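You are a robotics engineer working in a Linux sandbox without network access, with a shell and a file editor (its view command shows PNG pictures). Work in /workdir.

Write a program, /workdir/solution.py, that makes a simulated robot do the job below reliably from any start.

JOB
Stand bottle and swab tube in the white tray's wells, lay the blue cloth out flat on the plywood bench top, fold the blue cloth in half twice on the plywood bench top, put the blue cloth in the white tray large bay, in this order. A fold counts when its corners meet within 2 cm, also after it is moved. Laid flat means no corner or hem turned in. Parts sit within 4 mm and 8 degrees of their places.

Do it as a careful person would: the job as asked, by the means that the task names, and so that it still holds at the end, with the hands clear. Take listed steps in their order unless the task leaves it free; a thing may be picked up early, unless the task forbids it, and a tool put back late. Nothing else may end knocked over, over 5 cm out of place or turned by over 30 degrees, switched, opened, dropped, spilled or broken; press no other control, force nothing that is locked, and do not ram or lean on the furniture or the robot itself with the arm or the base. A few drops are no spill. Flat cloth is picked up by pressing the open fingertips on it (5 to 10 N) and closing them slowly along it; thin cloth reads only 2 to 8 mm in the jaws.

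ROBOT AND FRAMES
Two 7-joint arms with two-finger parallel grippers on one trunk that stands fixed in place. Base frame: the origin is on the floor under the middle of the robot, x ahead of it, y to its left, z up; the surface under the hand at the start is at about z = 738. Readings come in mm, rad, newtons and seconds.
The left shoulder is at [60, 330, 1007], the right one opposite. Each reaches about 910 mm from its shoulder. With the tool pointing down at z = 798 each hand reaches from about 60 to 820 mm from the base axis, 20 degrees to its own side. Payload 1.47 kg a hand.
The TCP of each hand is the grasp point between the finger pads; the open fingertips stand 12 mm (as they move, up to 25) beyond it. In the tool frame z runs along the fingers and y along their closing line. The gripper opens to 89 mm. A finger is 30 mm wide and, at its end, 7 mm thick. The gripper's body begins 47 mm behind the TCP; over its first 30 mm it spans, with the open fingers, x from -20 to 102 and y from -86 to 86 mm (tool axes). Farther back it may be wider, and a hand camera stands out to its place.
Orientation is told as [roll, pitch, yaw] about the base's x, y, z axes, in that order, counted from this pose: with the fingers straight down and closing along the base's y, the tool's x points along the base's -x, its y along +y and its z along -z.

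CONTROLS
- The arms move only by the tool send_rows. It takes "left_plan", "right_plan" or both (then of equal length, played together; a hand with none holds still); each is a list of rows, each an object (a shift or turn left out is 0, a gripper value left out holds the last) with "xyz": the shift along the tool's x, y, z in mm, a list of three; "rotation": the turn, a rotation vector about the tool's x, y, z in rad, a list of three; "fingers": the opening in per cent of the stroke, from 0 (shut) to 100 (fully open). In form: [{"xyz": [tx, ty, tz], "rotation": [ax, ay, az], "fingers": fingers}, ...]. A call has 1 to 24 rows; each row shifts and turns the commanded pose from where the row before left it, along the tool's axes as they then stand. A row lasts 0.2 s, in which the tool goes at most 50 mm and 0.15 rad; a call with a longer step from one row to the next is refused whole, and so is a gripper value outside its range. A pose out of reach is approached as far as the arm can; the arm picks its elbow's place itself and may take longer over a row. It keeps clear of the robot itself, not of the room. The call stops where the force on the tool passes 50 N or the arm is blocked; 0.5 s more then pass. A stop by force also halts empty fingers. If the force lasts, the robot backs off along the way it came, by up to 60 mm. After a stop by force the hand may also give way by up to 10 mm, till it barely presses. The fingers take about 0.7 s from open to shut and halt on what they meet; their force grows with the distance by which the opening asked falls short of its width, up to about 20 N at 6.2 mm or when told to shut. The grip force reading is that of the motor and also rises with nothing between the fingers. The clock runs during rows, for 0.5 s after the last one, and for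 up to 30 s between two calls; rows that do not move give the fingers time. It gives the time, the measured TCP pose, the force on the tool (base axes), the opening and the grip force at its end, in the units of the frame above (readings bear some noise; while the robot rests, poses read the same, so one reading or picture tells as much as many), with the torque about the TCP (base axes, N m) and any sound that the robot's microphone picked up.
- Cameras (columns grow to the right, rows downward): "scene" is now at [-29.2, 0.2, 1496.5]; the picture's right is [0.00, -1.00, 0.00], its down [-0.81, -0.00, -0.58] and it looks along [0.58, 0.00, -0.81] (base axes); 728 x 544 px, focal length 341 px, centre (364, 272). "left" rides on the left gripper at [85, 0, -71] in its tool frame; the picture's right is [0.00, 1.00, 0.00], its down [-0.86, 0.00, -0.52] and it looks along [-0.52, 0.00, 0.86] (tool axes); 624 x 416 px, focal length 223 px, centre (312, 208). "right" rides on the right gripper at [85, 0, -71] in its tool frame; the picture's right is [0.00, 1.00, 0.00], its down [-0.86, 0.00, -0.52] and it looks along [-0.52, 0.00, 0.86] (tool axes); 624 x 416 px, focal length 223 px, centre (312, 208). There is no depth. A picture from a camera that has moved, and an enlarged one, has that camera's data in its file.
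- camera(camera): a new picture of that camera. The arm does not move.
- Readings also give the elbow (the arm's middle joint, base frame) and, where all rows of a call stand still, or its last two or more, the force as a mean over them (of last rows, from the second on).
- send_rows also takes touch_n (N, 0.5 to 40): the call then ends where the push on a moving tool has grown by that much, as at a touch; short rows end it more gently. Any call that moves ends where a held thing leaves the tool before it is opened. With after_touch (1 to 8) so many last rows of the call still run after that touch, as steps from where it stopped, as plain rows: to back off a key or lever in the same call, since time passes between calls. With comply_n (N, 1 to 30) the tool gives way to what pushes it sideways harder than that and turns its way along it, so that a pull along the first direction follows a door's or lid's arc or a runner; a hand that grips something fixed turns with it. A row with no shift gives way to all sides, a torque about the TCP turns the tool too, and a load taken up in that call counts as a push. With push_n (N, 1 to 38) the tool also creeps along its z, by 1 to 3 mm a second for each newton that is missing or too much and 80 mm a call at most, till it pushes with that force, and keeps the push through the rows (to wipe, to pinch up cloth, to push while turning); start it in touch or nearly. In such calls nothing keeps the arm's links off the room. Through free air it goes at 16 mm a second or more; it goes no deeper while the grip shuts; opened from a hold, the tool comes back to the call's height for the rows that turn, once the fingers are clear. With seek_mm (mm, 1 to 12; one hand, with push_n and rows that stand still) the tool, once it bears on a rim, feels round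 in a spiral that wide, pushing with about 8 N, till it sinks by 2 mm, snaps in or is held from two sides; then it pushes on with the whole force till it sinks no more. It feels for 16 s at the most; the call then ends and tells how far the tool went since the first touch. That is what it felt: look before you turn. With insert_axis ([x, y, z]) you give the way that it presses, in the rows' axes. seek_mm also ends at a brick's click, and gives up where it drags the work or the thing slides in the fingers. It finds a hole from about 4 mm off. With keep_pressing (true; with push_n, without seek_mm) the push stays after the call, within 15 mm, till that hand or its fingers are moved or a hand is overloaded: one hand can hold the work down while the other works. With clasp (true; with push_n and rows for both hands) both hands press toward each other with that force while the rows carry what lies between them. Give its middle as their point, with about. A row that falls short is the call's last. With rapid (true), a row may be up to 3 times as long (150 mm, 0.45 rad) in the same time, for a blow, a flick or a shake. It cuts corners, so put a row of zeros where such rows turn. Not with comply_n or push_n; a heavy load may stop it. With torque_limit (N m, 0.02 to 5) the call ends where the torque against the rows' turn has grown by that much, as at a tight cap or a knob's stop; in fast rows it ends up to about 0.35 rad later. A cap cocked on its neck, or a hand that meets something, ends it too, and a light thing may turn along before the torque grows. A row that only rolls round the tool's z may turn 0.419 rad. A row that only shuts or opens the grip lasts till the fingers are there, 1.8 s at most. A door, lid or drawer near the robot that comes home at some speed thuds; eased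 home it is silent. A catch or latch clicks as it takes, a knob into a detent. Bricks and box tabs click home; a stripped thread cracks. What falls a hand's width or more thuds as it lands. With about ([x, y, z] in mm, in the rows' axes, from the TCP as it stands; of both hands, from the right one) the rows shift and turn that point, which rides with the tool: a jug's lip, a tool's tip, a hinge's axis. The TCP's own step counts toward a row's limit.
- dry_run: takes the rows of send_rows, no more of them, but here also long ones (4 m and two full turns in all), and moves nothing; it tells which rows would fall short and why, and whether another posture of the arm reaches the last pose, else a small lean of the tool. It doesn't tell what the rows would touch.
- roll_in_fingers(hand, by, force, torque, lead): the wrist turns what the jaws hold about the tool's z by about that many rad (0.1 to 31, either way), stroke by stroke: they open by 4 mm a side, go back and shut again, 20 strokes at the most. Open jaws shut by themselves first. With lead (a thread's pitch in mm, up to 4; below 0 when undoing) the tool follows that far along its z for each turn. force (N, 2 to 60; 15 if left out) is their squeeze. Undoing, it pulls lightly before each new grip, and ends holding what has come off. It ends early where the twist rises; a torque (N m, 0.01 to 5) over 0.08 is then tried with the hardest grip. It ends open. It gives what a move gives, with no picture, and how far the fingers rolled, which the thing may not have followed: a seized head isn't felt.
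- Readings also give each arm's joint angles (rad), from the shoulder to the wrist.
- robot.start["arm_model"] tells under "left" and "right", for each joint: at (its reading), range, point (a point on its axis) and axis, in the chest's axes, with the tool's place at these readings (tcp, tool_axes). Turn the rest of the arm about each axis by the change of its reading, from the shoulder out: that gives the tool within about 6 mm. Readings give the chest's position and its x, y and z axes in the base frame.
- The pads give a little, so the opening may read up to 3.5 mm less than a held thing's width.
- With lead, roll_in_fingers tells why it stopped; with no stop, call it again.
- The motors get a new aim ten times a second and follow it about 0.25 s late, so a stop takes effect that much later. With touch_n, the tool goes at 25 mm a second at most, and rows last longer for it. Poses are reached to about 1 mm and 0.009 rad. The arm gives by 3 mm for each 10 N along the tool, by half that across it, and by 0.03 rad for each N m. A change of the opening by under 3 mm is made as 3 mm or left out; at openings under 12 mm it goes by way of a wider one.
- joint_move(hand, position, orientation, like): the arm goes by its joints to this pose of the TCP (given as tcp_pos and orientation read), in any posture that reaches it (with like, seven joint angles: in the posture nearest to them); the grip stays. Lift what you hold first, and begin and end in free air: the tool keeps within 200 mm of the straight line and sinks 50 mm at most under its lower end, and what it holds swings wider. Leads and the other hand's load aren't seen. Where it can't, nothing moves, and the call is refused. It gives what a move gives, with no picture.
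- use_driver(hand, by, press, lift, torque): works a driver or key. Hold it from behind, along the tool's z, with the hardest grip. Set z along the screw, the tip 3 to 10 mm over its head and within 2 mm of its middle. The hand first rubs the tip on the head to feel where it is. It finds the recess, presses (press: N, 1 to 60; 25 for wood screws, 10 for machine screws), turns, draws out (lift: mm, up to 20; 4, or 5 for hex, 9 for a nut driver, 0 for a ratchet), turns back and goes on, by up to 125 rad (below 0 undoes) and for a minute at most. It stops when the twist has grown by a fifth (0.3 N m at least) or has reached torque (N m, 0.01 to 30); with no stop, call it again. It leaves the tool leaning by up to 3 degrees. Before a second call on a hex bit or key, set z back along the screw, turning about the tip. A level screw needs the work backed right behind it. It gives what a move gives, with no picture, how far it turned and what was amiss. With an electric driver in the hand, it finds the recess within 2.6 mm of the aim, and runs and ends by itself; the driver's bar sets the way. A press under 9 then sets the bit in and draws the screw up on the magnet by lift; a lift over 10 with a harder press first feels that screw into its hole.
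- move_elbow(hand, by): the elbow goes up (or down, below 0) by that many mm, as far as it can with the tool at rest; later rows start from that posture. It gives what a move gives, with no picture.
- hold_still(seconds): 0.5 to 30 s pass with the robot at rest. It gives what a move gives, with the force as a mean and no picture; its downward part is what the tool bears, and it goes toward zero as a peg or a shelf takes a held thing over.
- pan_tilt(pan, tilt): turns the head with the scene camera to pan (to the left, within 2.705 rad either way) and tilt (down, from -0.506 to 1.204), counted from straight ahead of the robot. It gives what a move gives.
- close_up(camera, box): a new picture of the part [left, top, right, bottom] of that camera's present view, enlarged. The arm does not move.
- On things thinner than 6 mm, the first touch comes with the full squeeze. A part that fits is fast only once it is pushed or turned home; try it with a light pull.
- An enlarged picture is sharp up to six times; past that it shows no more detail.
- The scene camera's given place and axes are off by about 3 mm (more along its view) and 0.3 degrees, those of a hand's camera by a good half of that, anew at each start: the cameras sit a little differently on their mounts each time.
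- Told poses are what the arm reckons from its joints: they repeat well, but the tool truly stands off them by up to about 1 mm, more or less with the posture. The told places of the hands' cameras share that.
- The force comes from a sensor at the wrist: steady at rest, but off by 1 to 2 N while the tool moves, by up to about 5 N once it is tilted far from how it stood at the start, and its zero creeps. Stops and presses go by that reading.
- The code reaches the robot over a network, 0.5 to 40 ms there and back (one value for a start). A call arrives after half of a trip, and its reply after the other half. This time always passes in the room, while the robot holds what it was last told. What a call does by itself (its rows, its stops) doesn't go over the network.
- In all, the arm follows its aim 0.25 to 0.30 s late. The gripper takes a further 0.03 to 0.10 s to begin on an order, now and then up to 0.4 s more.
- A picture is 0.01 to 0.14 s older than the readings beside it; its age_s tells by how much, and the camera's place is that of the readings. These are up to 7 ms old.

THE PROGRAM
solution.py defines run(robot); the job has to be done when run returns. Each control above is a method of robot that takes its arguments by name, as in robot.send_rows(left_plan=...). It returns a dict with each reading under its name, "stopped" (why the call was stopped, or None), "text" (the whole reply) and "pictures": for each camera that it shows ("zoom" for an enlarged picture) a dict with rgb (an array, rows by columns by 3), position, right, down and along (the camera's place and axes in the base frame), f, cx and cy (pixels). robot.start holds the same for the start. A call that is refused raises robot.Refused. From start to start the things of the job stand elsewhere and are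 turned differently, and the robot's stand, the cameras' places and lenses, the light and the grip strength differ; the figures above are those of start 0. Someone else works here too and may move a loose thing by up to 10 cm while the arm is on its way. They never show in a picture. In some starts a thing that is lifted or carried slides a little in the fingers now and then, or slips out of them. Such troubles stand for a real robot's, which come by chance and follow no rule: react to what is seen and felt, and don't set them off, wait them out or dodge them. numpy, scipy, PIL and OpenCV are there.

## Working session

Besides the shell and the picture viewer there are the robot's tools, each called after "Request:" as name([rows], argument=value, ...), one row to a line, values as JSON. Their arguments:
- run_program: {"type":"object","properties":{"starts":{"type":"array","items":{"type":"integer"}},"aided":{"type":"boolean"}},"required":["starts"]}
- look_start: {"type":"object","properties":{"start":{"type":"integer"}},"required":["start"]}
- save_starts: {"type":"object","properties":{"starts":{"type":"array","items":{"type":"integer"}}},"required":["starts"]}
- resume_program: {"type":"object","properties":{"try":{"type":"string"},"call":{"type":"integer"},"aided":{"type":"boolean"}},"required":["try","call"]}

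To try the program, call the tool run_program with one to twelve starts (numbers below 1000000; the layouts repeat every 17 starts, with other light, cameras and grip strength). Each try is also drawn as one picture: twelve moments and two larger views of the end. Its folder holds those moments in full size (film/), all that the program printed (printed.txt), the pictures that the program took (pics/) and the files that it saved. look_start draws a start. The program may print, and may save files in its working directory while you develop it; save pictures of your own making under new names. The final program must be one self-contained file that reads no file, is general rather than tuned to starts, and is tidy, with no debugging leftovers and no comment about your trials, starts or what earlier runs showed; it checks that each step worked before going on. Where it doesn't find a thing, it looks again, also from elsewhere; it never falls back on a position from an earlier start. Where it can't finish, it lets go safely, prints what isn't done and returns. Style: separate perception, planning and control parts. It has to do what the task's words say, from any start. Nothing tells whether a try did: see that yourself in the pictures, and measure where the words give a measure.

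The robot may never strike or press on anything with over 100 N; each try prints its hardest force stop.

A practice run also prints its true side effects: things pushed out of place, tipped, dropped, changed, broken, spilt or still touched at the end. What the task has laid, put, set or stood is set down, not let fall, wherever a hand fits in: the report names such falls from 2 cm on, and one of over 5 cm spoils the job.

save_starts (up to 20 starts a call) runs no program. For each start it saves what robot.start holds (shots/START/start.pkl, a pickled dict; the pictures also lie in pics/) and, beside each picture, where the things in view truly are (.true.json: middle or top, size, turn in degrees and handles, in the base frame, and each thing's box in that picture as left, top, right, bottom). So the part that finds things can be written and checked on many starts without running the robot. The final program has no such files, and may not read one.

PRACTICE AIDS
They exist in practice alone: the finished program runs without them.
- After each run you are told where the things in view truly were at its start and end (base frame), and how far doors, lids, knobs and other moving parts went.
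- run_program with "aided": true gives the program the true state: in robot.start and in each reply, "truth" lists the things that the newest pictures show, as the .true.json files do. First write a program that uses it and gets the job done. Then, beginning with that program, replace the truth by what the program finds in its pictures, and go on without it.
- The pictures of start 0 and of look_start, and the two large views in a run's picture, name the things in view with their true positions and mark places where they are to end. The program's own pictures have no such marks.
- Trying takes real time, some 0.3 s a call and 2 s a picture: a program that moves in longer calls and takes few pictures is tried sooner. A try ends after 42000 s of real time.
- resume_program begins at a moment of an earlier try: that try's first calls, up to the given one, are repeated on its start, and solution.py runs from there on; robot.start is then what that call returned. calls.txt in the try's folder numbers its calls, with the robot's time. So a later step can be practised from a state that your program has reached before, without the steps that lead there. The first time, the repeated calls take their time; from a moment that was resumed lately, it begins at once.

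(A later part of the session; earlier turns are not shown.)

Request:
run_program(starts=[0,1,4,6], aided=true)

```text
start 0: the program ran to its end; ended at 115 s after 84 calls; force stops 0; side effects: none; picture: runs/014_start0/film.png
truly, at the start (base frame, mm): orange cleaner bottle middle [381.0, -198.0, 757.0], turned -98.0 degrees; green swab tube middle [392.0, -288.0, 751.0], turned -100.0 degrees; blue cloth middle [565.0, -233.0, 760.0], its own corners [[686.0, -295.0, 739.0], [641.0, -213.0, 739.0], [492.0, -171.0, 742.0], [517.0, -290.0, 759.0]], 27% lying open; plywood bench top top [669.0, 214.0, 738.0], turned -89.0 degrees; white tray large bay top [434.0, 308.0, 742.0], turned -89.0 degrees; white cleaning tray middle [471.0, 309.0, 753.0], turned -89.0 degrees
truly, at the end (base frame, mm): orange cleaner bottle middle [392.0, -200.0, 757.0], turned -94.0 degrees; green swab tube middle [582.0, 261.0, 783.0], turned -39.0 degrees; blue cloth middle [565.0, -234.0, 760.0], its own corners [[686.0, -295.0, 739.0], [641.0, -213.0, 739.0], [492.0, -171.0, 742.0], [517.0, -291.0, 757.0]], 27% lying open; plywood bench top top [669.0, 214.0, 738.0], turned -89.0 degrees; white tray large bay top [430.0, 311.0, 742.0], turned -89.0 degrees; white cleaning tray middle [467.0, 312.0, 753.0], turned -89.0 degrees
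tilt': 90, 'foot_top_z': [737.0, 777.0]} [468.5  48.6 742. ]
[  45.8   41] {'name': 'orange cleaner bottle', 'centre': [392.0, -200.0, 757.0], 'size': [37.0, 37.0, 121.0], 'yaw': -94.0, 'tilt': 90, 'foot_top_z': [737.0, 777.0]}
[  49.3   47] None [-0.6  1.  -6.1]
[  51.8   49] {'name': 'orange cleaner bottle', 'centre': [392.0, -200.0, 757.0], 'size': [37.0, 37.0, 121.0], 'yaw': -94.0, 'tilt': 90, 'foot_top_z': [737.0, 777.0]} [578.2 355.9 753. ] {'name': 'white cleaning tray', 'centre': [471.0, 309.0, 753.0], 'size': [224.0, 303.0, 29.0], 'yaw': -89.0, 'tilt': 0, 'foot_top_z': [738.0, 768.0]}
[  55.8   52] strain 27.981608259330486
[  60.8   56] settle [-0.5  0.5 -0.2] [-0.9  0.4 -0.1]
[  64.6   59] gripped 25.3 26.0
[  68.7   63] {'name': 'green swab tube', 'centre': [469.0, 47.0, 811.0], 'size': [26.0, 26.0, 82.0], 'yaw': -45.0, 'tilt': 2, 'foot_top_z': [769.0, 852.0]}
[  70.9   66] stopped in row 2 (right hand): the force on the tool changed by as much as was asked; the commanded pose now lies on the row's line, as far along as the tool got [0.5 0.1 8.3]
[  81.9   74] {'name': 'green swab tube', 'centre': [467.0, 46.0, 779.0], 'size': [26.0, 26.0, 82.0], 'yaw': -39.0, 'tilt': 0, 'foot_top_z': [739.0, 820.0]} [468.5  48.6 742. ]
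[  94.0   85] {'name': 'green swab tube', 'centre': [580.0, 267.0, 828.0], 'size': [26.0, 26.0, 82.0], 'yaw': -39.0, 'tilt': 0, 'foot_top_z': [787.0, 869.0]}
[  96.6   87] stopped in row 5 (left hand): the force on the tool changed by as much as was asked; the commanded pose now lies on the row's line, as far along as the tool got [ 0.2 -0.6 18.9]
[ 108.6  101] time: 108.6
left_tcp_pos: [581.5, 260.3, 805.5]
left_orientation: [0.002, 0.0, 1.595]
left_wrist_force: [-0.2, -0.6, 0.6]
left_mean force: [-0.32, -0.21, 4.9]
left_wrist_torque: [0.06, -0.02, 0.0]
left_opening: 25.3
left_grasp_force: 20.2
left_joint angles: [0.188, 0.408, -0.059, 2.002, 0.037, 0.735, -1.44]
left_elbow: [222.0, 302.0, 1254.9]
right_tcp_pos: [330.0, -479.2, 1007.3]
right_orientation: [0.0, -0.002, -2.354]
right_wrist_force: [-0.1, 0.3, 0.1]
right_mean force: [-0.01, 0.23, 0.22]
ri [ 1.7 -5.6 -0.5]
[ 110.8  104] {'name': 'green swab tube', 'centre': [582.0, 261.0, 783.0], 'size': [26.0, 26.0, 82.0], 'yaw': -39.0, 'tilt': 0, 'foot_top_z': [742.0, 824.0]} [579.8 265.9 753. ] {'name': 'white cleaning tray', 'centre': [467.0, 312.0, 753.0], 'size': [224.0, 303.0, 29.0], 'yaw': -89.0, 'tilt': 0, 'foot_top_z': [738.0, 768.0]}
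[ 114.5  107] wall 2177.4479463100433

start 1: the program ran to its end; ended at 120 s after 88 calls; force stops 0; side effects: none; picture: runs/014_start1/film.png
truly, at the start (base frame, mm): orange cleaner bottle middle [436.0, -287.0, 761.0], turned -100.0 degrees; green swab tube middle [441.0, -367.0, 756.0], turned -106.0 degrees; blue cloth middle [597.0, -334.0, 764.0], its own corners [[709.0, -410.0, 744.0], [674.0, -322.0, 744.0], [532.0, -265.0, 745.0], [542.0, -390.0, 755.0]], 26% lying open; plywood bench top top [752.0, 98.0, 743.0], turned -96.0 degrees; white tray large bay top [532.0, 220.0, 747.0], turned -96.0 degrees; white cleaning tray middle [568.0, 216.0, 757.0], turned -96.0 degrees
truly, at the end (base frame, mm): orange cleaner bottle middle [679.0, 257.0, 805.0], turned -87.0 degrees; green swab tube middle [669.0, 155.0, 786.0], turned -49.0 degrees; blue cloth middle [597.0, -334.0, 764.0], its own corners [[709.0, -410.0, 744.0], [674.0, -322.0, 744.0], [532.0, -265.0, 745.0], [542.0, -390.0, 755.0]], 26% lying open; plywood bench top top [752.0, 98.0, 743.0], turned -96.0 degrees; white tray large bay top [530.0, 221.0, 747.0], turned -96.0 degrees; white cleaning tray middle [565.0, 217.0, 757.0], turned -96.0 degrees
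: [-0.157, 0.709, 0.374, 1.489, -0.291, 1.0, -1.379]
left_elbow: [288.0, 347.0, 1198.0]
right_tcp_pos: [329.5, -480.3, 1012.5]
right_orientation: [-0.004, 0.003, -2.355]
right_wrist_force: [-0.1, -0.3, 0.4]
right_mean force: [-0.06, -0.27, 0.25] [ 1.1  4.  -1.5]
[  56.7   62] {'name': 'orange cleaner bottle', 'centre': [681.0, 253.0, 805.0], 'size': [36.0, 36.0, 117.0], 'yaw': -88.0, 'tilt': 0, 'foot_top_z': [747.0, 864.0]} [680.1 249.5 757. ] {'name': 'white cleaning tray', 'centre': [567.0, 214.0, 757.0], 'size': [218.0, 293.0, 28.0], 'yaw': -96.0, 'tilt': 0, 'foot_top_z': [743.0, 771.0]}
[  63.9   67] strain 21.52598527330273
[  65.8   69] settle [-0.5 -0.3 -0.1] [ 0.1 -0.3 -0.2]
[  69.3   74] gripped 24.5 25.0
[  73.4   79] {'name': 'green swab tube', 'centre': [534.0, -41.0, 814.0], 'size': [25.0, 25.0, 79.0], 'yaw': -49.0, 'tilt': 0, 'foot_top_z': [775.0, 854.0]}
[  76.1   82] stopped in row 6 (right hand): the force on the tool changed by as much as was asked; the commanded pose now lies on the row's line, as far along as the tool got [ 0.2  0.7 -0.7]
[  87.0   90] {'name': 'green swab tube', 'centre': [536.0, -40.0, 783.0], 'size': [25.0, 25.0, 79.0], 'yaw': -49.0, 'tilt': 0, 'foot_top_z': [743.0, 822.0]} [534.7 -41.7 747. ]
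[  98.5   99] {'name': 'green swab tube', 'centre': [671.0, 161.0, 832.0], 'size': [25.0, 25.0, 79.0], 'yaw': -49.0, 'tilt': 0, 'foot_top_z': [792.0, 871.0]}
[ 100.9  102] stopped in row 4 (left hand): the force on the tool changed by as much as was asked; the commanded pose now lies on the row's line, as far along as the tool got [-0.2 -0.3 19. ]
[ 112.8  116] time: 112.8
left_tcp_pos: [669.5, 154.3, 808.2]
left_orientation: [0.003, -0.002, 1.466]
left_wrist_force: [0.1, -0.1, 0.6]
left_mean force: [-0.14, -0.07, 5.02]
left_wrist_torque: [0.03, 0.02, 0.0]
left_opening: 24.5
left_grasp_force: 28.1
left_joint angles: [-0.024, 0.778, 0.415, 1.445, -0.346, 0.993, -1.199]
left_elbow: [299.8, 315.0, 1182.0]
right_tcp_pos: [330.0, -480.0, 1013.1]
right_orientation: [0.0, 0.002, -2.353]
right_wrist_force: [0.1, 0.3, 0.3]
right_mean force: [0.18, 0.16, 0.25]
r [-1.2 -5.7  0.2]
[ 115.5  119] {'name': 'green swab tube', 'centre': [669.0, 155.0, 786.0], 'size': [25.0, 25.0, 79.0], 'yaw': -49.0, 'tilt': 0, 'foot_top_z': [747.0, 826.0]} [670.7 160.  757. ] {'name': 'white cleaning tray', 'centre': [565.0, 217.0, 757.0], 'size': [218.0, 293.0, 28.0], 'yaw': -96.0, 'tilt': 0, 'foot_top_z': [743.0, 771.0]}
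[ 120.2  122] wall 2193.212427377701

start 4: the program ran to its end; ended at 104 s after 85 calls; force stops 0; side effects: none; picture: runs/014_start4/film.png
truly, at the start (base frame, mm): orange cleaner bottle middle [358.0, -93.0, 751.0], turned -111.0 degrees; green swab tube middle [397.0, -184.0, 745.0], turned -67.0 degrees; blue cloth middle [552.0, -158.0, 754.0], its own corners [[660.0, -241.0, 733.0], [630.0, -152.0, 733.0], [492.0, -84.0, 736.0], [496.0, -205.0, 754.0]], 27% lying open; plywood bench top top [735.0, 262.0, 733.0], turned -99.0 degrees; white tray large bay top [522.0, 398.0, 736.0], turned -99.0 degrees
truly, at the end (base frame, mm): orange cleaner bottle middle [674.0, 424.0, 796.0], turned -59.0 degrees; green swab tube middle [556.0, 197.0, 773.0], turned -65.0 degrees; blue cloth middle [552.0, -159.0, 754.0], its own corners [[660.0, -241.0, 733.0], [630.0, -152.0, 733.0], [492.0, -84.0, 736.0], [495.0, -206.0, 754.0]], 27% lying open; plywood bench top top [735.0, 262.0, 733.0], turned -99.0 degrees; white tray large bay top [520.0, 396.0, 736.0], turned -99.0 degrees; white cleaning tray middle [556.0, 391.0, 747.0], turned -99.0 degrees; test monitor middle [617.0, -630.0, 829.0], turned -99.0 degrees
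, 'tilt': 0, 'foot_top_z': [733.0, 851.0]} [511.  136.5 736. ]
[  42.5   40] {'name': 'orange cleaner bottle', 'centre': [671.0, 420.0, 839.0], 'size': [36.0, 36.0, 119.0], 'yaw': -59.0, 'tilt': 0, 'foot_top_z': [780.0, 899.0]}
[  45.0   45] stopped in row 4 (left hand): the force on the tool changed by as much as was asked; the commanded pose now lies on the row's line, as far along as the tool got [ 0.6  0.  19.7]
[  51.5   52] time: 51.5
left_tcp_pos: [673.8, 422.8, 821.3]
left_orientation: [-0.004, -0.005, 1.413]
left_wrist_force: [0.1, 0.2, 0.6]
left_mean force: [-0.15, 0.03, 3.56]
left_wrist_torque: [-0.02, -0.01, -0.01]
left_opening: 35.1
left_grasp_force: 28.2
left_joint angles: [0.024, 0.672, -0.222, 1.536, 0.164, 0.946, -1.974]
left_elbow: [283.0, 335.8, 1203.9]
right_tcp_pos: [330.1, -480.4, 1003.0]
right_orientation: [-0.007, 0.0, -2.354]
right_wrist_force: [0.1, -0.3, 0.3]
right_mean force: [-0.07, -0.12, 0. [2.1 3.2 0.3]
[  53.9   55] {'name': 'orange cleaner bottle', 'centre': [674.0, 424.0, 796.0], 'size': [36.0, 36.0, 119.0], 'yaw': -59.0, 'tilt': 0, 'foot_top_z': [736.0, 855.0]} [671.7 419.6 747. ] {'name': 'white cleaning tray', 'centre': [556.0, 391.0, 747.0], 'size': [220.0, 297.0, 29.0], 'yaw': -99.0, 'tilt': 0, 'foot_top_z': [733.0, 761.0]}
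[  58.9   59] strain 0.6375638736007994
[  64.4   63] settle [ 0.   0.2 -0.2] [-0.2 -0.1 -0.1]
[  68.6   71] gripped 24.4 26.0
[  72.2   76] {'name': 'green swab tube', 'centre': [513.0, 138.0, 801.0], 'size': [26.0, 26.0, 80.0], 'yaw': -55.0, 'tilt': 1, 'foot_top_z': [760.0, 842.0]}
[  74.8   79] stopped in row 5 (right hand): the force on the tool changed by as much as was asked; the commanded pose now lies on the row's line, as far along as the tool got [-0.2  1.   1.8]
[  82.9   85] {'name': 'green swab tube', 'centre': [513.0, 140.0, 773.0], 'size': [26.0, 26.0, 80.0], 'yaw': -55.0, 'tilt': 0, 'foot_top_z': [733.0, 813.0]} [511.  136.5 736. ]
[  92.3   94] {'name': 'green swab tube', 'centre': [556.0, 197.0, 773.0], 'size': [26.0, 26.0, 80.0], 'yaw': -65.0, 'tilt': 0, 'foot_top_z': [733.0, 813.0]}
[  97.3   98] None [-0.7 -0.3 -4.6]
[  99.7  100] {'name': 'green swab tube', 'centre': [556.0, 197.0, 773.0], 'size': [26.0, 26.0, 80.0], 'yaw': -65.0, 'tilt': 0, 'foot_top_z': [733.0, 813.0]} [657.6 330.7 747. ] {'name': 'white cleaning tray', 'centre': [556.0, 391.0, 747.0], 'size': [220.0, 297.0, 29.0], 'yaw': -99.0, 'tilt': 0, 'foot_top_z': [733.0, 761.0]}
[ 104.2  104] wall 2174.7128620147705

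start 6: the program ran to its end; ended at 128 s after 88 calls; force stops 0; side effects: none; picture: runs/014_start6/film.png
truly, at the start (base frame, mm): orange cleaner bottle middle [508.0, -157.0, 752.0], turned -86.0 degrees; green swab tube middle [486.0, -221.0, 746.0], turned -71.0 degrees; blue cloth middle [656.0, -151.0, 754.0], its own corners [[784.0, -202.0, 734.0], [731.0, -123.0, 734.0], [580.0, -96.0, 734.0], [609.0, -219.0, 737.0]], 28% lying open; plywood bench top top [723.0, 304.0, 734.0], turned -84.0 degrees; white tray large bay top [482.0, 379.0, 737.0], turned -84.0 degrees; white cleaning tray middle [519.0, 383.0, 748.0], turned -84.0 degrees
truly, at the end (base frame, mm): orange cleaner bottle middle [644.0, 499.0, 781.0], turned -20.0 degrees; green swab tube middle [635.0, 353.0, 800.0], turned -53.0 degrees; blue cloth middle [637.0, 340.0, 761.0], its own corners [[591.0, 163.0, 734.0], [675.0, 222.0, 734.0], [542.0, 481.0, 738.0], [584.0, 414.0, 771.0]], 36% lying open; plywood bench top top [723.0, 304.0, 734.0], turned -84.0 degrees; white tray large bay top [481.0, 379.0, 737.0], turned -84.0 degrees; white cleaning tray middle [518.0, 383.0, 748.0], turned -84.0 degrees
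99, 0.618, -0.808, 1.78, 0.541, 0.958, -1.995]
left_elbow: [252.9, 268.1, 1225.1]
right_tcp_pos: [329.9, -479.9, 1004.0]
right_orientation: [0.003, -0.004, -2.353]
right_wrist_force: [0.2, -0.2, -0.2]
right_mean force: [0.16, -0.06, -0.2]
ri [-1.4 -5.  18.3]
[  65.4  244] {'name': 'orange cleaner bottle', 'centre': [644.0, 499.0, 781.0], 'size': [37.0, 37.0, 121.0], 'yaw': -20.0, 'tilt': 82, 'foot_top_z': [749.0, 812.0]} [621.7 439.  748. ] {'name': 'white cleaning tray', 'centre': [518.0, 383.0, 748.0], 'size': [225.0, 303.0, 29.0], 'yaw': -84.0, 'tilt': 0, 'foot_top_z': [734.0, 763.0]}
[  69.9  248] strain 0.19009832802698048
[  75.3  251] settle [ 0.2 -0.7 -0.6] [-0.2 -0.6 -0.6]
[  78.7  254] gripped 24.8 26.0
[  82.2  257] {'name': 'green swab tube', 'centre': [538.0, 123.0, 806.0], 'size': [26.0, 26.0, 82.0], 'yaw': -58.0, 'tilt': 1, 'foot_top_z': [765.0, 847.0]}
[  84.8  260] stopped in row 5 (right hand): the force on the tool changed by as much as was asked; the commanded pose now lies on the row's line, as far along as the tool got [ 0.6  0.  -0.2]
[  92.6  266] {'name': 'green swab tube', 'centre': [540.0, 123.0, 775.0], 'size': [26.0, 26.0, 82.0], 'yaw': -58.0, 'tilt': 0, 'foot_top_z': [733.0, 816.0]} [539.  123.6 737. ]
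[ 101.7  274] {'name': 'green swab tube', 'centre': [631.0, 352.0, 822.0], 'size': [26.0, 26.0, 82.0], 'yaw': -57.0, 'tilt': 1, 'foot_top_z': [781.0, 863.0]}
[ 103.9  284] stopped in row 4 (left hand): the force on the tool changed by as much as was asked; the commanded pose now lies on the row's line, as far along as the tool got [ 1.  -0.9 22.5]
[ 121.1  422] time: 121.1
left_tcp_pos: [636.9, 350.1, 821.8]
left_orientation: [-0.01, 0.0, 1.672]
left_wrist_force: [0.6, -0.3, 6.0]
left_mean force: [0.26, -0.12, 5.78]
left_wrist_torque: [0.02, -0.1, -0.01]
left_opening: 25.2
left_grasp_force: 27.7
left_joint angles: [-0.618, 0.639, 0.691, 1.754, -0.499, 0.922, -1.187]
left_elbow: [247.9, 422.9, 1218.1]
right_tcp_pos: [330.3, -479.5, 1003.9]
right_orientation: [-0.005, -0.005, -2.351]
right_wrist_force: [0.3, -0.1, -0.2]
right_mean force: [0.26, -0.13, -0 [ 5.8  0.6 19.8]
[ 124.3  435] {'name': 'green swab tube', 'centre': [635.0, 353.0, 800.0], 'size': [26.0, 26.0, 82.0], 'yaw': -53.0, 'tilt': 3, 'foot_top_z': [758.0, 842.0]} [631.1 349.5 748. ] {'name': 'white cleaning tray', 'centre': [518.0, 383.0, 748.0], 'size': [225.0, 303.0, 29.0], 'yaw': -84.0, 'tilt': 0, 'foot_top_z': [734.0, 763.0]}
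[ 127.6  438] wall 2509.0295326709747
```

```bash
cd /workdir; ls runs/014_start0 | head -50 | tr '\n' ' '; head -60 runs/014_start0/log.txt | cut -c1-220; python dev/view.py 4 480 runs/014_start0/snap00[3-7]*.pkl runs/014_start6/snap00[3-9]*.pkl
```

```text
calls.txt film film.png log.txt pics printed.txt snap001_scene.pkl snap002_scene.pkl snap003_scene.pkl snap004_right_lying.pkl snap005_right_lying.pkl snap006_right_held.pkl snap007_scene_held.pkl snap008_right_held.pkl snap009_scene_standing.pkl snap010_left_well.pkl snap011_left_standing.pkl snap012_left_standing.pkl snap013_left_over.pkl snap014_scene_over.pkl snap015_left_over.pkl snap016_left_in.pkl snap017_scene_in.pkl snap018_right_lying.pkl snap019_right_lying.pkl snap020_right_held.pkl snap021_scene_held.pkl snap022_right_held.pkl snap023_scene_standing.pkl snap024_left_well.pkl snap025_left_standing.pkl snap026_left_standing.pkl snap027_left_over.pkl snap028_scene_over.pkl snap029_left_over.pkl snap030_left_over.pkl snap031_left_in.pkl snap032_scene_in.pkl solution.py    >> wall 2070.645539522171 ['stopped', 'text', 'time', 'left_tcp_pos', 'left_orientation', 'left_wrist_force', 'left_wrist_torque', 'left_opening', 'left_grasp_force', 'left_joint angles', 'left_elbow', 'right_tcp_pos'
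1 send_rows t=4.0 wall 2.4 {'left_plan': 17, 'right_plan': 17} 
       left [329.5, 480.2, 1008.3] F [-0.3, -0.3, 0.1] o 89.0 0.0 q [-0.1, -0.6, -0.3, 2.4, -0.2, 1.3, -1.1]
       right [329.8, -480.1, 1008.0] F [-0.1, 0.2, 0.3] o 89.0 0.1 q [0.5, -0.8, -0.7, 2.4, -0.5, 1.4, -0.8]
2 camera scene snap 1 wall 0.8
3 close_up scene snap 2 wall 0.8
4 close_up scene snap 3 wall 0.7
   >> strain 2.232584906995381
5 send_rows t=8.3 wall 2.3 {'right_plan': 17} 
       right [391.5, -199.9, 896.4] F [0.5, -0.1, -0.2] o 52.8 0.0 q [2.3, -1.0, -1.8, 1.8, -0.4, 1.8, -2.2]
6 camera right snap 4 wall 0.6
7 send_rows t=9.1 wall 0.5 {'right_plan': 1} 
       right [391.1, -199.9, 896.6] F [0.5, 0.1, -0.1] o 52.8 0.1 q [2.3, -1.0, -1.8, 1.8, -0.4, 1.8, -2.2]
   >> settle [-1.5 -0.2 -1.6] [-1.9 -0.2 -1.4]
8 send_rows t=10.3 wall 0.9 {'right_plan': 3} 
       right [393.1, -198.7, 807.7] F [0.4, 0.1, -0.2] o 52.8 0.1 q [2.3, -1.1, -1.9, 1.9, -0.5, 1.7, -2.2]
9 camera right snap 5 wall 0.4
10 send_rows t=11.8 wall 1.6 {'right_plan': 4} 
       right [393.7, -200.6, 768.2] F [0.3, -0.4, -0.2] o 52.8 0.1 q [2.4, -1.2, -2.0, 1.9, -0.5, 1.6, -2.2]
11 send_rows t=13.0 wall 3.0 {'right_plan': 1} 
       right [393.8, -200.6, 768.7] F [0.7, -0.1, 0.2] o 35.8 19.5 q [2.4, -1.2, -2.0, 1.9, -0.5, 1.6, -2.2]
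   >> gripped 35.8 37.0
12 send_rows t=14.3 wall 1.9 {'right_plan': 15} stopped in row 4 (right hand): the held thing left the tool; the commanded pose is now the measured one
       right [402.8, -167.3, 847.1] F [0.4, -0.5, -0.2] o 0.0 16.3 q [2.3, -1.0, -1.8, 1.9, -0.5, 1.6, -2.3]
       ! stopped in row 4 (right hand): the held thing left the tool; the commanded pose is now the measured one
13 camera right snap 6 wall 0.6
   >> {'name': 'orange cleaner bottle', 'centre': [392.0, -200.0, 757.0], 'size': [37.0, 37.0, 121.0], 'yaw': -94.0, 'tilt': 90, 'foot_top_z': [737.0, 777.0]}
14 close_up scene snap 7 wall 0.6
15 send_rows t=18.0 wall 2.5 {'right_plan': 15} 
       right [461.2, 41.9, 818.9] F [-0.2, -0.1, 0.0] o 0.0 15.8 q [2.6, -0.9, -1.9, 2.3, -2.1, 0.6, -1.7]
16 send_rows t=19.8 wall 1.2 {'right_plan': 6, 'touch_n': 3} 
       right [460.3, 40.7, 802.3] F [-0.1, -0.1, 0.4] o 0.0 15.9 q [2.6, -1.0, -1.9, 2.3, -2.1, 0.6, -1.7]
   >> None [-0.2 -0.4 -8.3]
17 send_rows t=21.0 wall 0.9 {'right_plan': 1} 
       right [460.0, 40.6, 802.1] F [-0.3, 0.0, 0.1] o 44.5 0.2 q [2.6, -1.0, -1.9, 2.3, -2.1, 0.6, -1.7]
18 send_rows t=22.0 wall 0.6 {'right_plan': 1} 
       right [460.1, 40.6, 802.1] F [-0.4, -0.1, 0.1] o 66.6 0.1 q [2.6, -1.0, -1.9, 2.3, -2.1, 0.6, -1.7]
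19 send_rows t=23.2 wall 0.8 {'right_plan': 3} 
       right [415.7, 0.3, 840.3] F [-0.3, 0.0, 0.1] o 66.6 0.1 q [2.3, -0.8, -1.7, 2.5, -2.1, 0.5, -1.7]
20 camera right snap 8 wall 0.5
21 send_rows t=25.7 wall 1.4 {'right_plan': 5} 
       right [416.5, 0.8, 1007.6] F [-0.1, 0.0, 0.1] o 66.6 0.1 q [2.0, -0.8, -1.1, 2.5, -1.3, 0.7, -2.2]
22 joint_move t=30.7 wall 3.3 {'hand': 'right'} 
       right [329.7, -480.6, 1008.3] F [0.0, 0.1, 0.0] o 66.6 0.1 q [-1.1, -0.7, 0.4, 2.4, 0.3, 1.3, -1.6]
23 send_rows t=31.5 wall 0.5 {'right_plan': 1} 
       right [329.7, -479.7, 1008.4] F [-0.1, 0.1, 0.0] o 66.6 0.1 q [-1.1, -0.6, 0.4, 2.4, 0.3, 1.3, -1.6]
24 close_up scene snap 9 wall 0.9
   >> {'name': 'orange cleaner bottle', 'centre': [392.0, -200.0, 757.0], 'size': [37.0, 37.0, 121.0], 'yaw': -94.0, 'tilt': 90, 'foot_top_z': [737.0, 777.0]} [468.5  48.6 742. ]
25 send_rows t=34.4 wall 1.8 {'left_plan': 7} 
       left [577.9, 356.7, 938.0] F [-0.2, -0.3, -0.5] o 89.0 0.0 q [0.2, 0.2, -0.3, 1.9, 0.1, 1.1, -1.7]
26 camera left snap 10 wall 0.6
27 send_rows t=37.8 wall 2.1 {'left_plan': 14} 
       left [393.9, -199.7, 933.1] F [0.1, -0.1, 0.0] o 89.0 0.2 q [0.9, 0.6, 0.1, 1.3, -0.1, 1.2, -0.5]
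28 camera left snap 11 wall 0.9
29 send_rows t=40.5 wall 1.5 {'left_plan': 6} 
       left [391.9, -201.1, 823.9] F [0.0, -0.2, 0.0] o 66.9 0.1 q [0.9, 0.7, 0.2, 1.5, -0.1, 1.0, -0.5]
30 camera left snap 12 wall 0.5
31 send_rows t=41.8 wall 0.7 {'left_plan': 1} 
       left [391.9, -201.1, 824.0] F [-0.1, -0.2, -0.1] o 0.0 15.4 q [0.9, 0.7, 0.2, 1.5, -0.1, 1.0, -0.5]
32 send_rows t=45.8 wall 2.6 {'left_plan': 17} 
```

View /workdir/tmp/a.png

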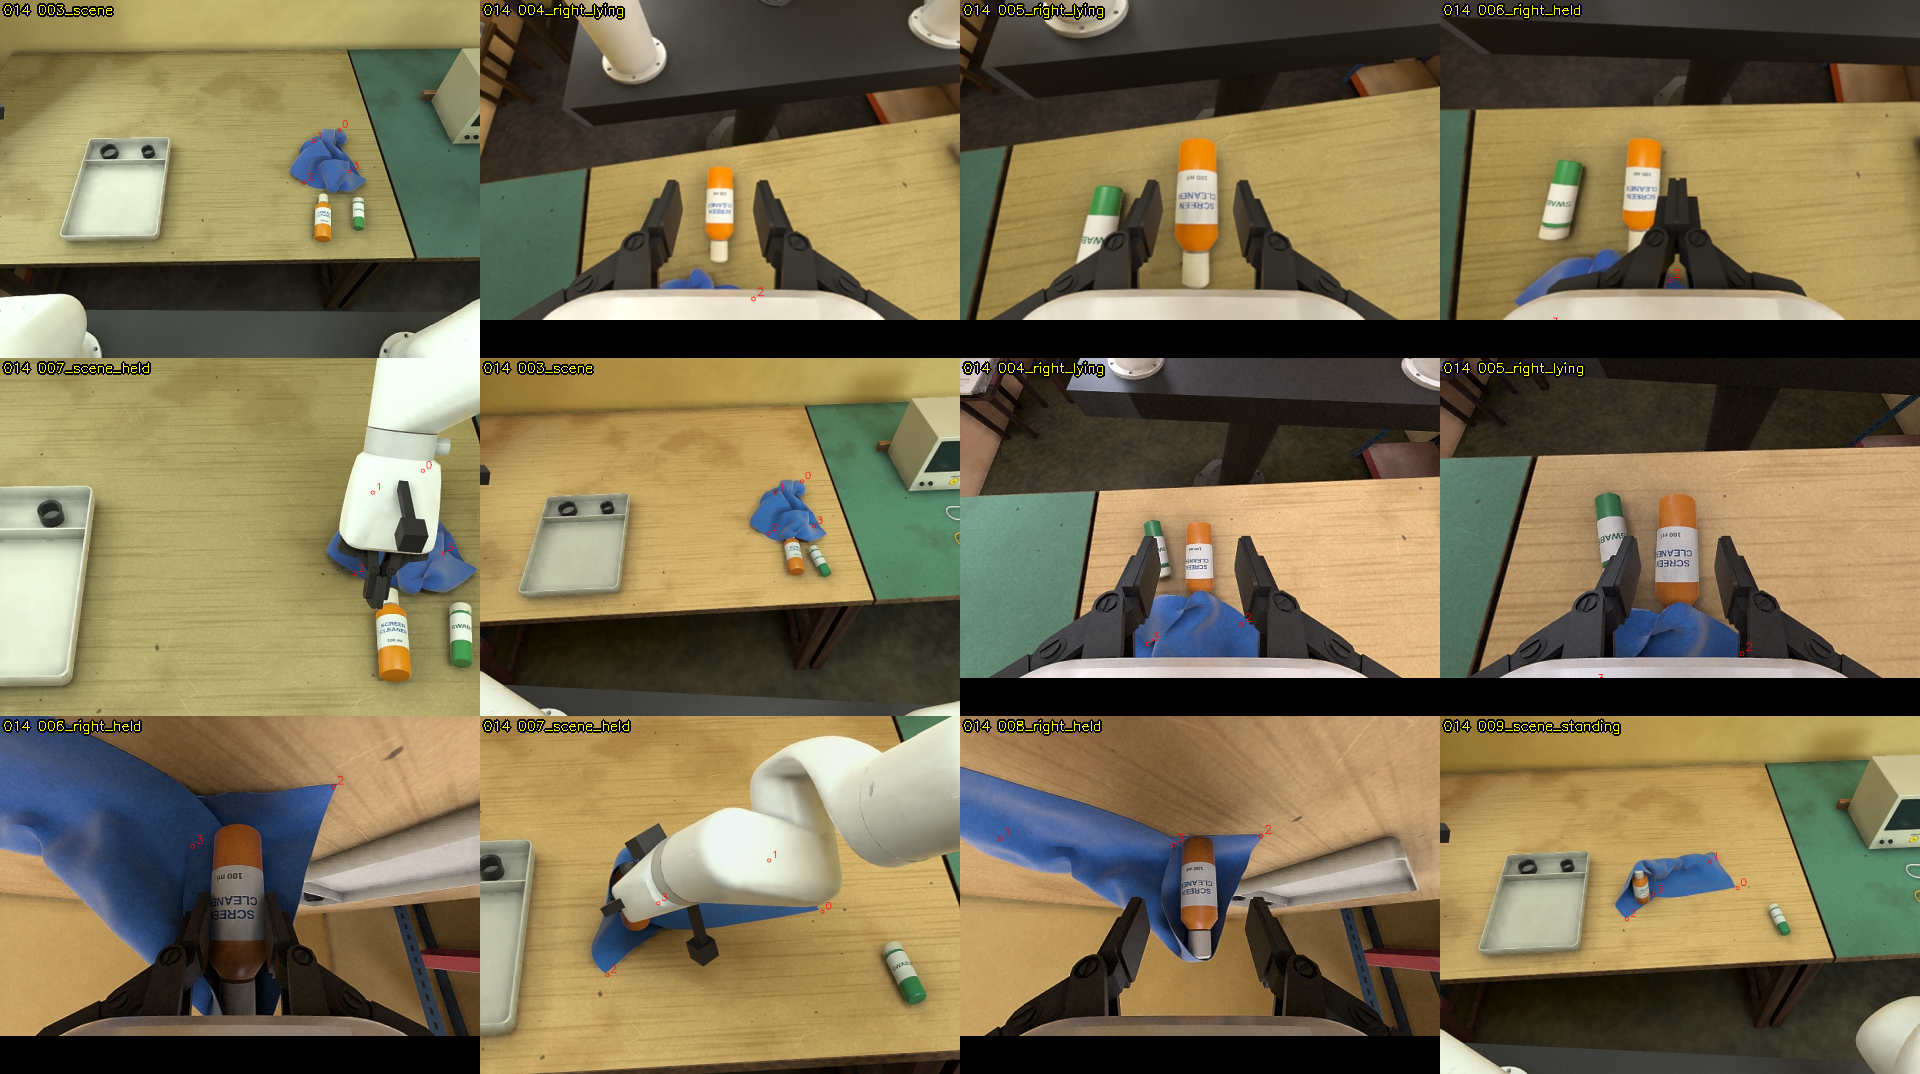

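```bash
cd /workdir; python dev/view.py 3 624 runs/014_start1/snap0{06,10,11,12,13,16}*.pkl runs/014_start1/snap0{21,26,27,29,31,33}*.pkl; cat runs/014_start1/printed.txt | cut -c1-200 | grep -v "^left\|^right" | head -40
```

```text
[   0.0    0] wall 2071.284551858902 ['stopped', 'text', 'time', 'left_tcp_pos', 'left_orientation', 'left_wrist_force', 'left_wrist_torque', 'left_opening', 'left_grasp_force', 'left_joint angles', '
[   5.0    5] strain 2.1245690481862236
[   9.9    9] settle [-0.2  0.8 -0.4] [-0.5  0.8 -0.3]
[  14.1   14] gripped 34.7 36.0
[  17.6   18] {'name': 'orange cleaner bottle', 'centre': [537.0, -41.0, 830.0], 'size': [36.0, 36.0, 117.0], 'yaw': -88.0, 'tilt': 1, 'foot_top_z': [771.0, 889.0]}
[  20.2   22] stopped in row 5 (right hand): the force on the tool changed by as much as was asked; the commanded pose now lies on the row's line, as far along as the tool got [ 0.4 -0.   0.6]
[  31.0   30] {'name': 'orange cleaner bottle', 'centre': [536.0, -41.0, 802.0], 'size': [36.0, 36.0, 117.0], 'yaw': -88.0, 'tilt': 0, 'foot_top_z': [743.0, 860.0]} [534.7 -41.7 747. ]
[  43.2   42] {'name': 'orange cleaner bottle', 'centre': [680.0, 250.0, 851.0], 'size': [36.0, 36.0, 117.0], 'yaw': -88.0, 'tilt': 0, 'foot_top_z': [792.0, 910.0]}
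[  45.7   48] stopped in row 5 (left hand): the force on the tool changed by as much as was asked; the commanded pose now lies on the row's line, as far along as the tool got [ 0.9 -0.3 17.3]
[  54.4   59] time: 54.4
[  56.7   62] {'name': 'orange cleaner bottle', 'centre': [681.0, 253.0, 805.0], 'size': [36.0, 36.0, 117.0], 'yaw': -88.0, 'tilt': 0, 'foot_top_z': [747.0, 864.0]} [680.1 249.5 757. ] {'name': 'white
[  63.9   67] strain 21.52598527330273
[  65.8   69] settle [-0.5 -0.3 -0.1] [ 0.1 -0.3 -0.2]
[  69.3   74] gripped 24.5 25.0
[  73.4   79] {'name': 'green swab tube', 'centre': [534.0, -41.0, 814.0], 'size': [25.0, 25.0, 79.0], 'yaw': -49.0, 'tilt': 0, 'foot_top_z': [775.0, 854.0]}
[  76.1   82] stopped in row 6 (right hand): the force on the tool changed by as much as was asked; the commanded pose now lies on the row's line, as far along as the tool got [ 0.2  0.7 -0.7]
[  87.0   90] {'name': 'green swab tube', 'centre': [536.0, -40.0, 783.0], 'size': [25.0, 25.0, 79.0], 'yaw': -49.0, 'tilt': 0, 'foot_top_z': [743.0, 822.0]} [534.7 -41.7 747. ]
[  98.5   99] {'name': 'green swab tube', 'centre': [671.0, 161.0, 832.0], 'size': [25.0, 25.0, 79.0], 'yaw': -49.0, 'tilt': 0, 'foot_top_z': [792.0, 871.0]}
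[ 100.9  102] stopped in row 4 (left hand): the force on the tool changed by as much as was asked; the commanded pose now lies on the row's line, as far along as the tool got [-0.2 -0.3 19. ]
[ 112.8  116] time: 112.8
r [-1.2 -5.7  0.2]
[ 115.5  119] {'name': 'green swab tube', 'centre': [669.0, 155.0, 786.0], 'size': [25.0, 25.0, 79.0], 'yaw': -49.0, 'tilt': 0, 'foot_top_z': [747.0, 826.0]} [670.7 160.  757. ] {'name': 'white cleani
[ 120.2  122] wall 2193.212427377701
```

View /workdir/tmp/a.png

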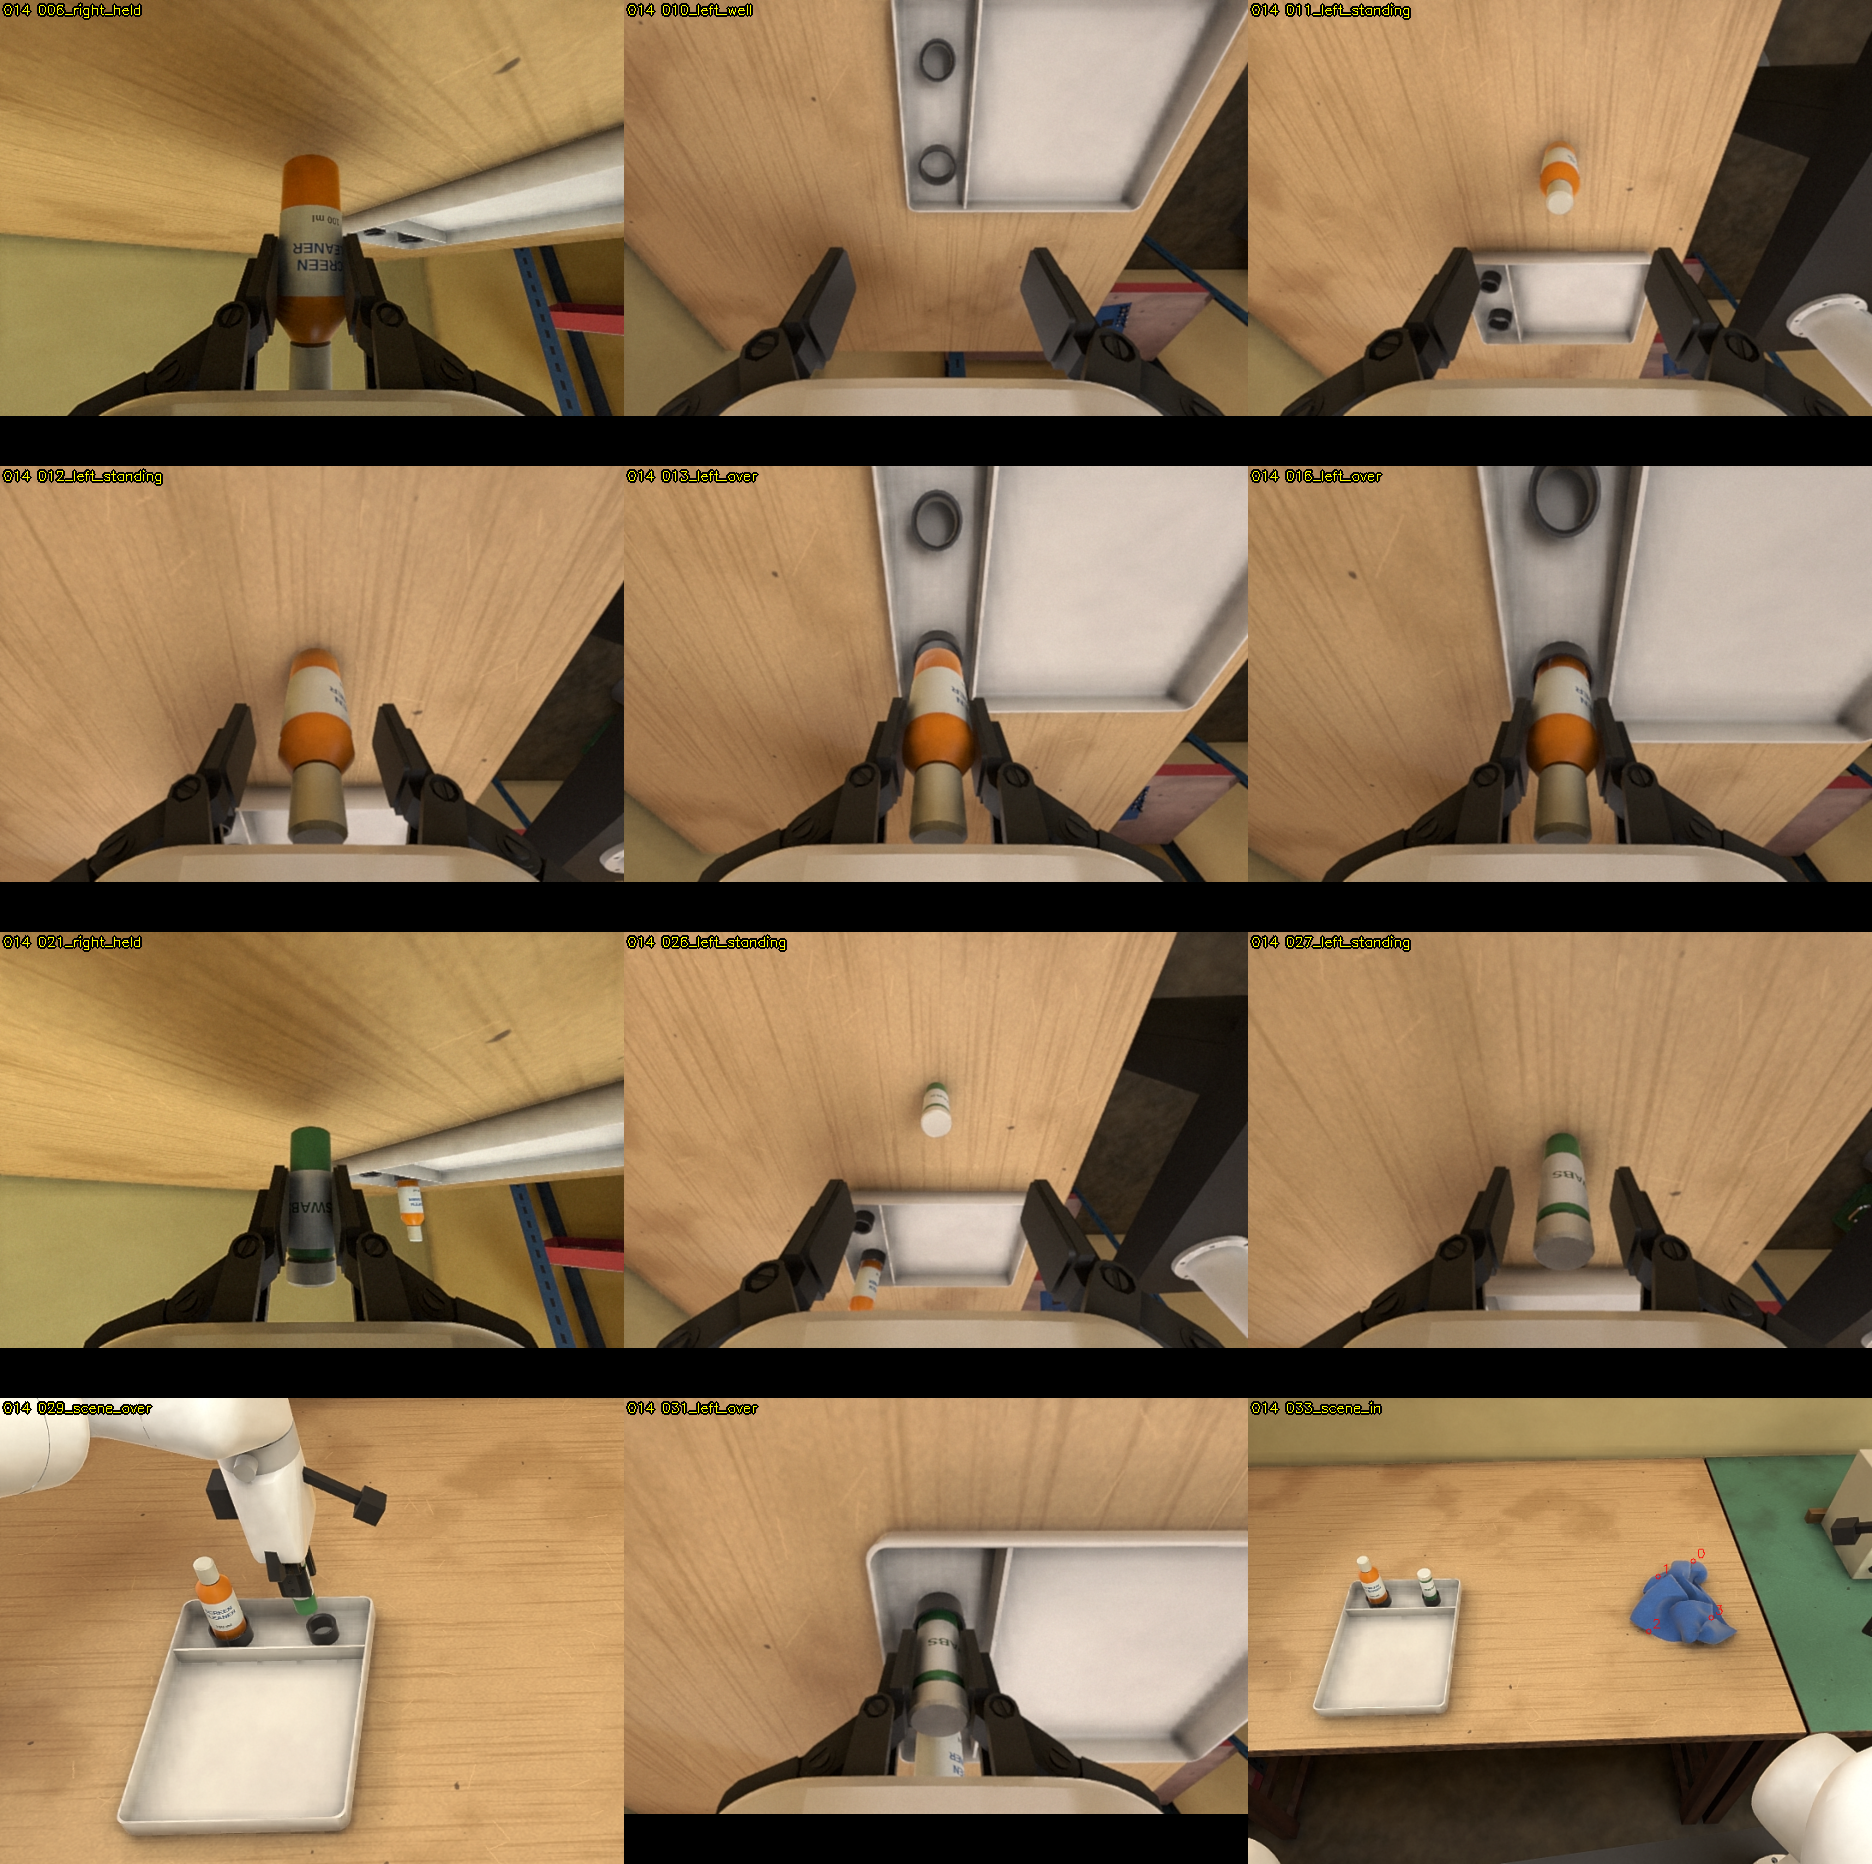

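Request:
save_starts(starts=[17,18,19,20,21,22,23,24,25,26,27,28,29,30,31,32,33,34,35,36])

```text
shots/17: start.pkl, pics/000_scene.true.json, pics/000_right.true.json, pics/000_left.true.json
shots/18: start.pkl, pics/000_scene.true.json, pics/000_right.true.json, pics/000_left.true.json
shots/19: start.pkl, pics/000_scene.true.json, pics/000_right.true.json, pics/000_left.true.json
shots/20: start.pkl, pics/000_scene.true.json, pics/000_right.true.json, pics/000_left.true.json
shots/21: start.pkl, pics/000_scene.true.json, pics/000_right.true.json, pics/000_left.true.json
shots/22: start.pkl, pics/000_scene.true.json, pics/000_right.true.json, pics/000_left.true.json
shots/23: start.pkl, pics/000_scene.true.json, pics/000_right.true.json, pics/000_left.true.json
shots/24: start.pkl, pics/000_scene.true.json, pics/000_right.true.json, pics/000_left.true.json
shots/25: start.pkl, pics/000_scene.true.json, pics/000_right.true.json, pics/000_left.true.json
shots/26: start.pkl, pics/000_scene.true.json, pics/000_right.true.json, pics/000_left.true.json
shots/27: start.pkl, pics/000_scene.true.json, pics/000_right.true.json, pics/000_left.true.json
shots/28: start.pkl, pics/000_scene.true.json, pics/000_right.true.json, pics/000_left.true.json
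shots/29: start.pkl, pics/000_scene.true.json, pics/000_right.true.json, pics/000_left.true.json
shots/30: start.pkl, pics/000_scene.true.json, pics/000_right.true.json, pics/000_left.true.json
shots/31: start.pkl, pics/000_scene.true.json, pics/000_right.true.json, pics/000_left.true.json
shots/32: start.pkl, pics/000_scene.true.json, pics/000_right.true.json, pics/000_left.true.json
shots/33: start.pkl, pics/000_scene.true.json, pics/000_right.true.json, pics/000_left.true.json
shots/34: start.pkl, pics/000_scene.true.json, pics/000_right.true.json, pics/000_left.true.json
shots/35: start.pkl, pics/000_scene.true.json, pics/000_right.true.json, pics/000_left.true.json
shots/36: start.pkl, pics/000_scene.true.json, pics/000_right.true.json, pics/000_left.true.json
```

Request:
save_starts(starts=[37,38,39,40,41,42,43,44,45,46,47,48,49,50,51,52,53,54,55,56])

```text
shots/37: start.pkl, pics/000_scene.true.json, pics/000_right.true.json, pics/000_left.true.json
shots/38: start.pkl, pics/000_scene.true.json, pics/000_right.true.json, pics/000_left.true.json
shots/39: start.pkl, pics/000_scene.true.json, pics/000_right.true.json, pics/000_left.true.json
shots/40: start.pkl, pics/000_scene.true.json, pics/000_right.true.json, pics/000_left.true.json
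shots/41: start.pkl, pics/000_scene.true.json, pics/000_right.true.json, pics/000_left.true.json
shots/42: start.pkl, pics/000_scene.true.json, pics/000_right.true.json, pics/000_left.true.json
shots/43: start.pkl, pics/000_scene.true.json, pics/000_right.true.json, pics/000_left.true.json
shots/44: start.pkl, pics/000_scene.true.json, pics/000_right.true.json, pics/000_left.true.json
shots/45: start.pkl, pics/000_scene.true.json, pics/000_right.true.json, pics/000_left.true.json
shots/46: start.pkl, pics/000_scene.true.json, pics/000_right.true.json, pics/000_left.true.json
shots/47: start.pkl, pics/000_scene.true.json, pics/000_right.true.json, pics/000_left.true.json
shots/48: start.pkl, pics/000_scene.true.json, pics/000_right.true.json, pics/000_left.true.json
shots/49: start.pkl, pics/000_scene.true.json, pics/000_right.true.json, pics/000_left.true.json
shots/50: start.pkl, pics/000_scene.true.json, pics/000_right.true.json, pics/000_left.true.json
shots/51: start.pkl, pics/000_scene.true.json, pics/000_right.true.json, pics/000_left.true.json
shots/52: start.pkl, pics/000_scene.true.json, pics/000_right.true.json, pics/000_left.true.json
shots/53: start.pkl, pics/000_scene.true.json, pics/000_right.true.json, pics/000_left.true.json
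shots/54: start.pkl, pics/000_scene.true.json, pics/000_right.true.json, pics/000_left.true.json
shots/55: start.pkl, pics/000_scene.true.json, pics/000_right.true.json, pics/000_left.true.json
shots/56: start.pkl, pics/000_scene.true.json, pics/000_right.true.json, pics/000_left.true.json
```

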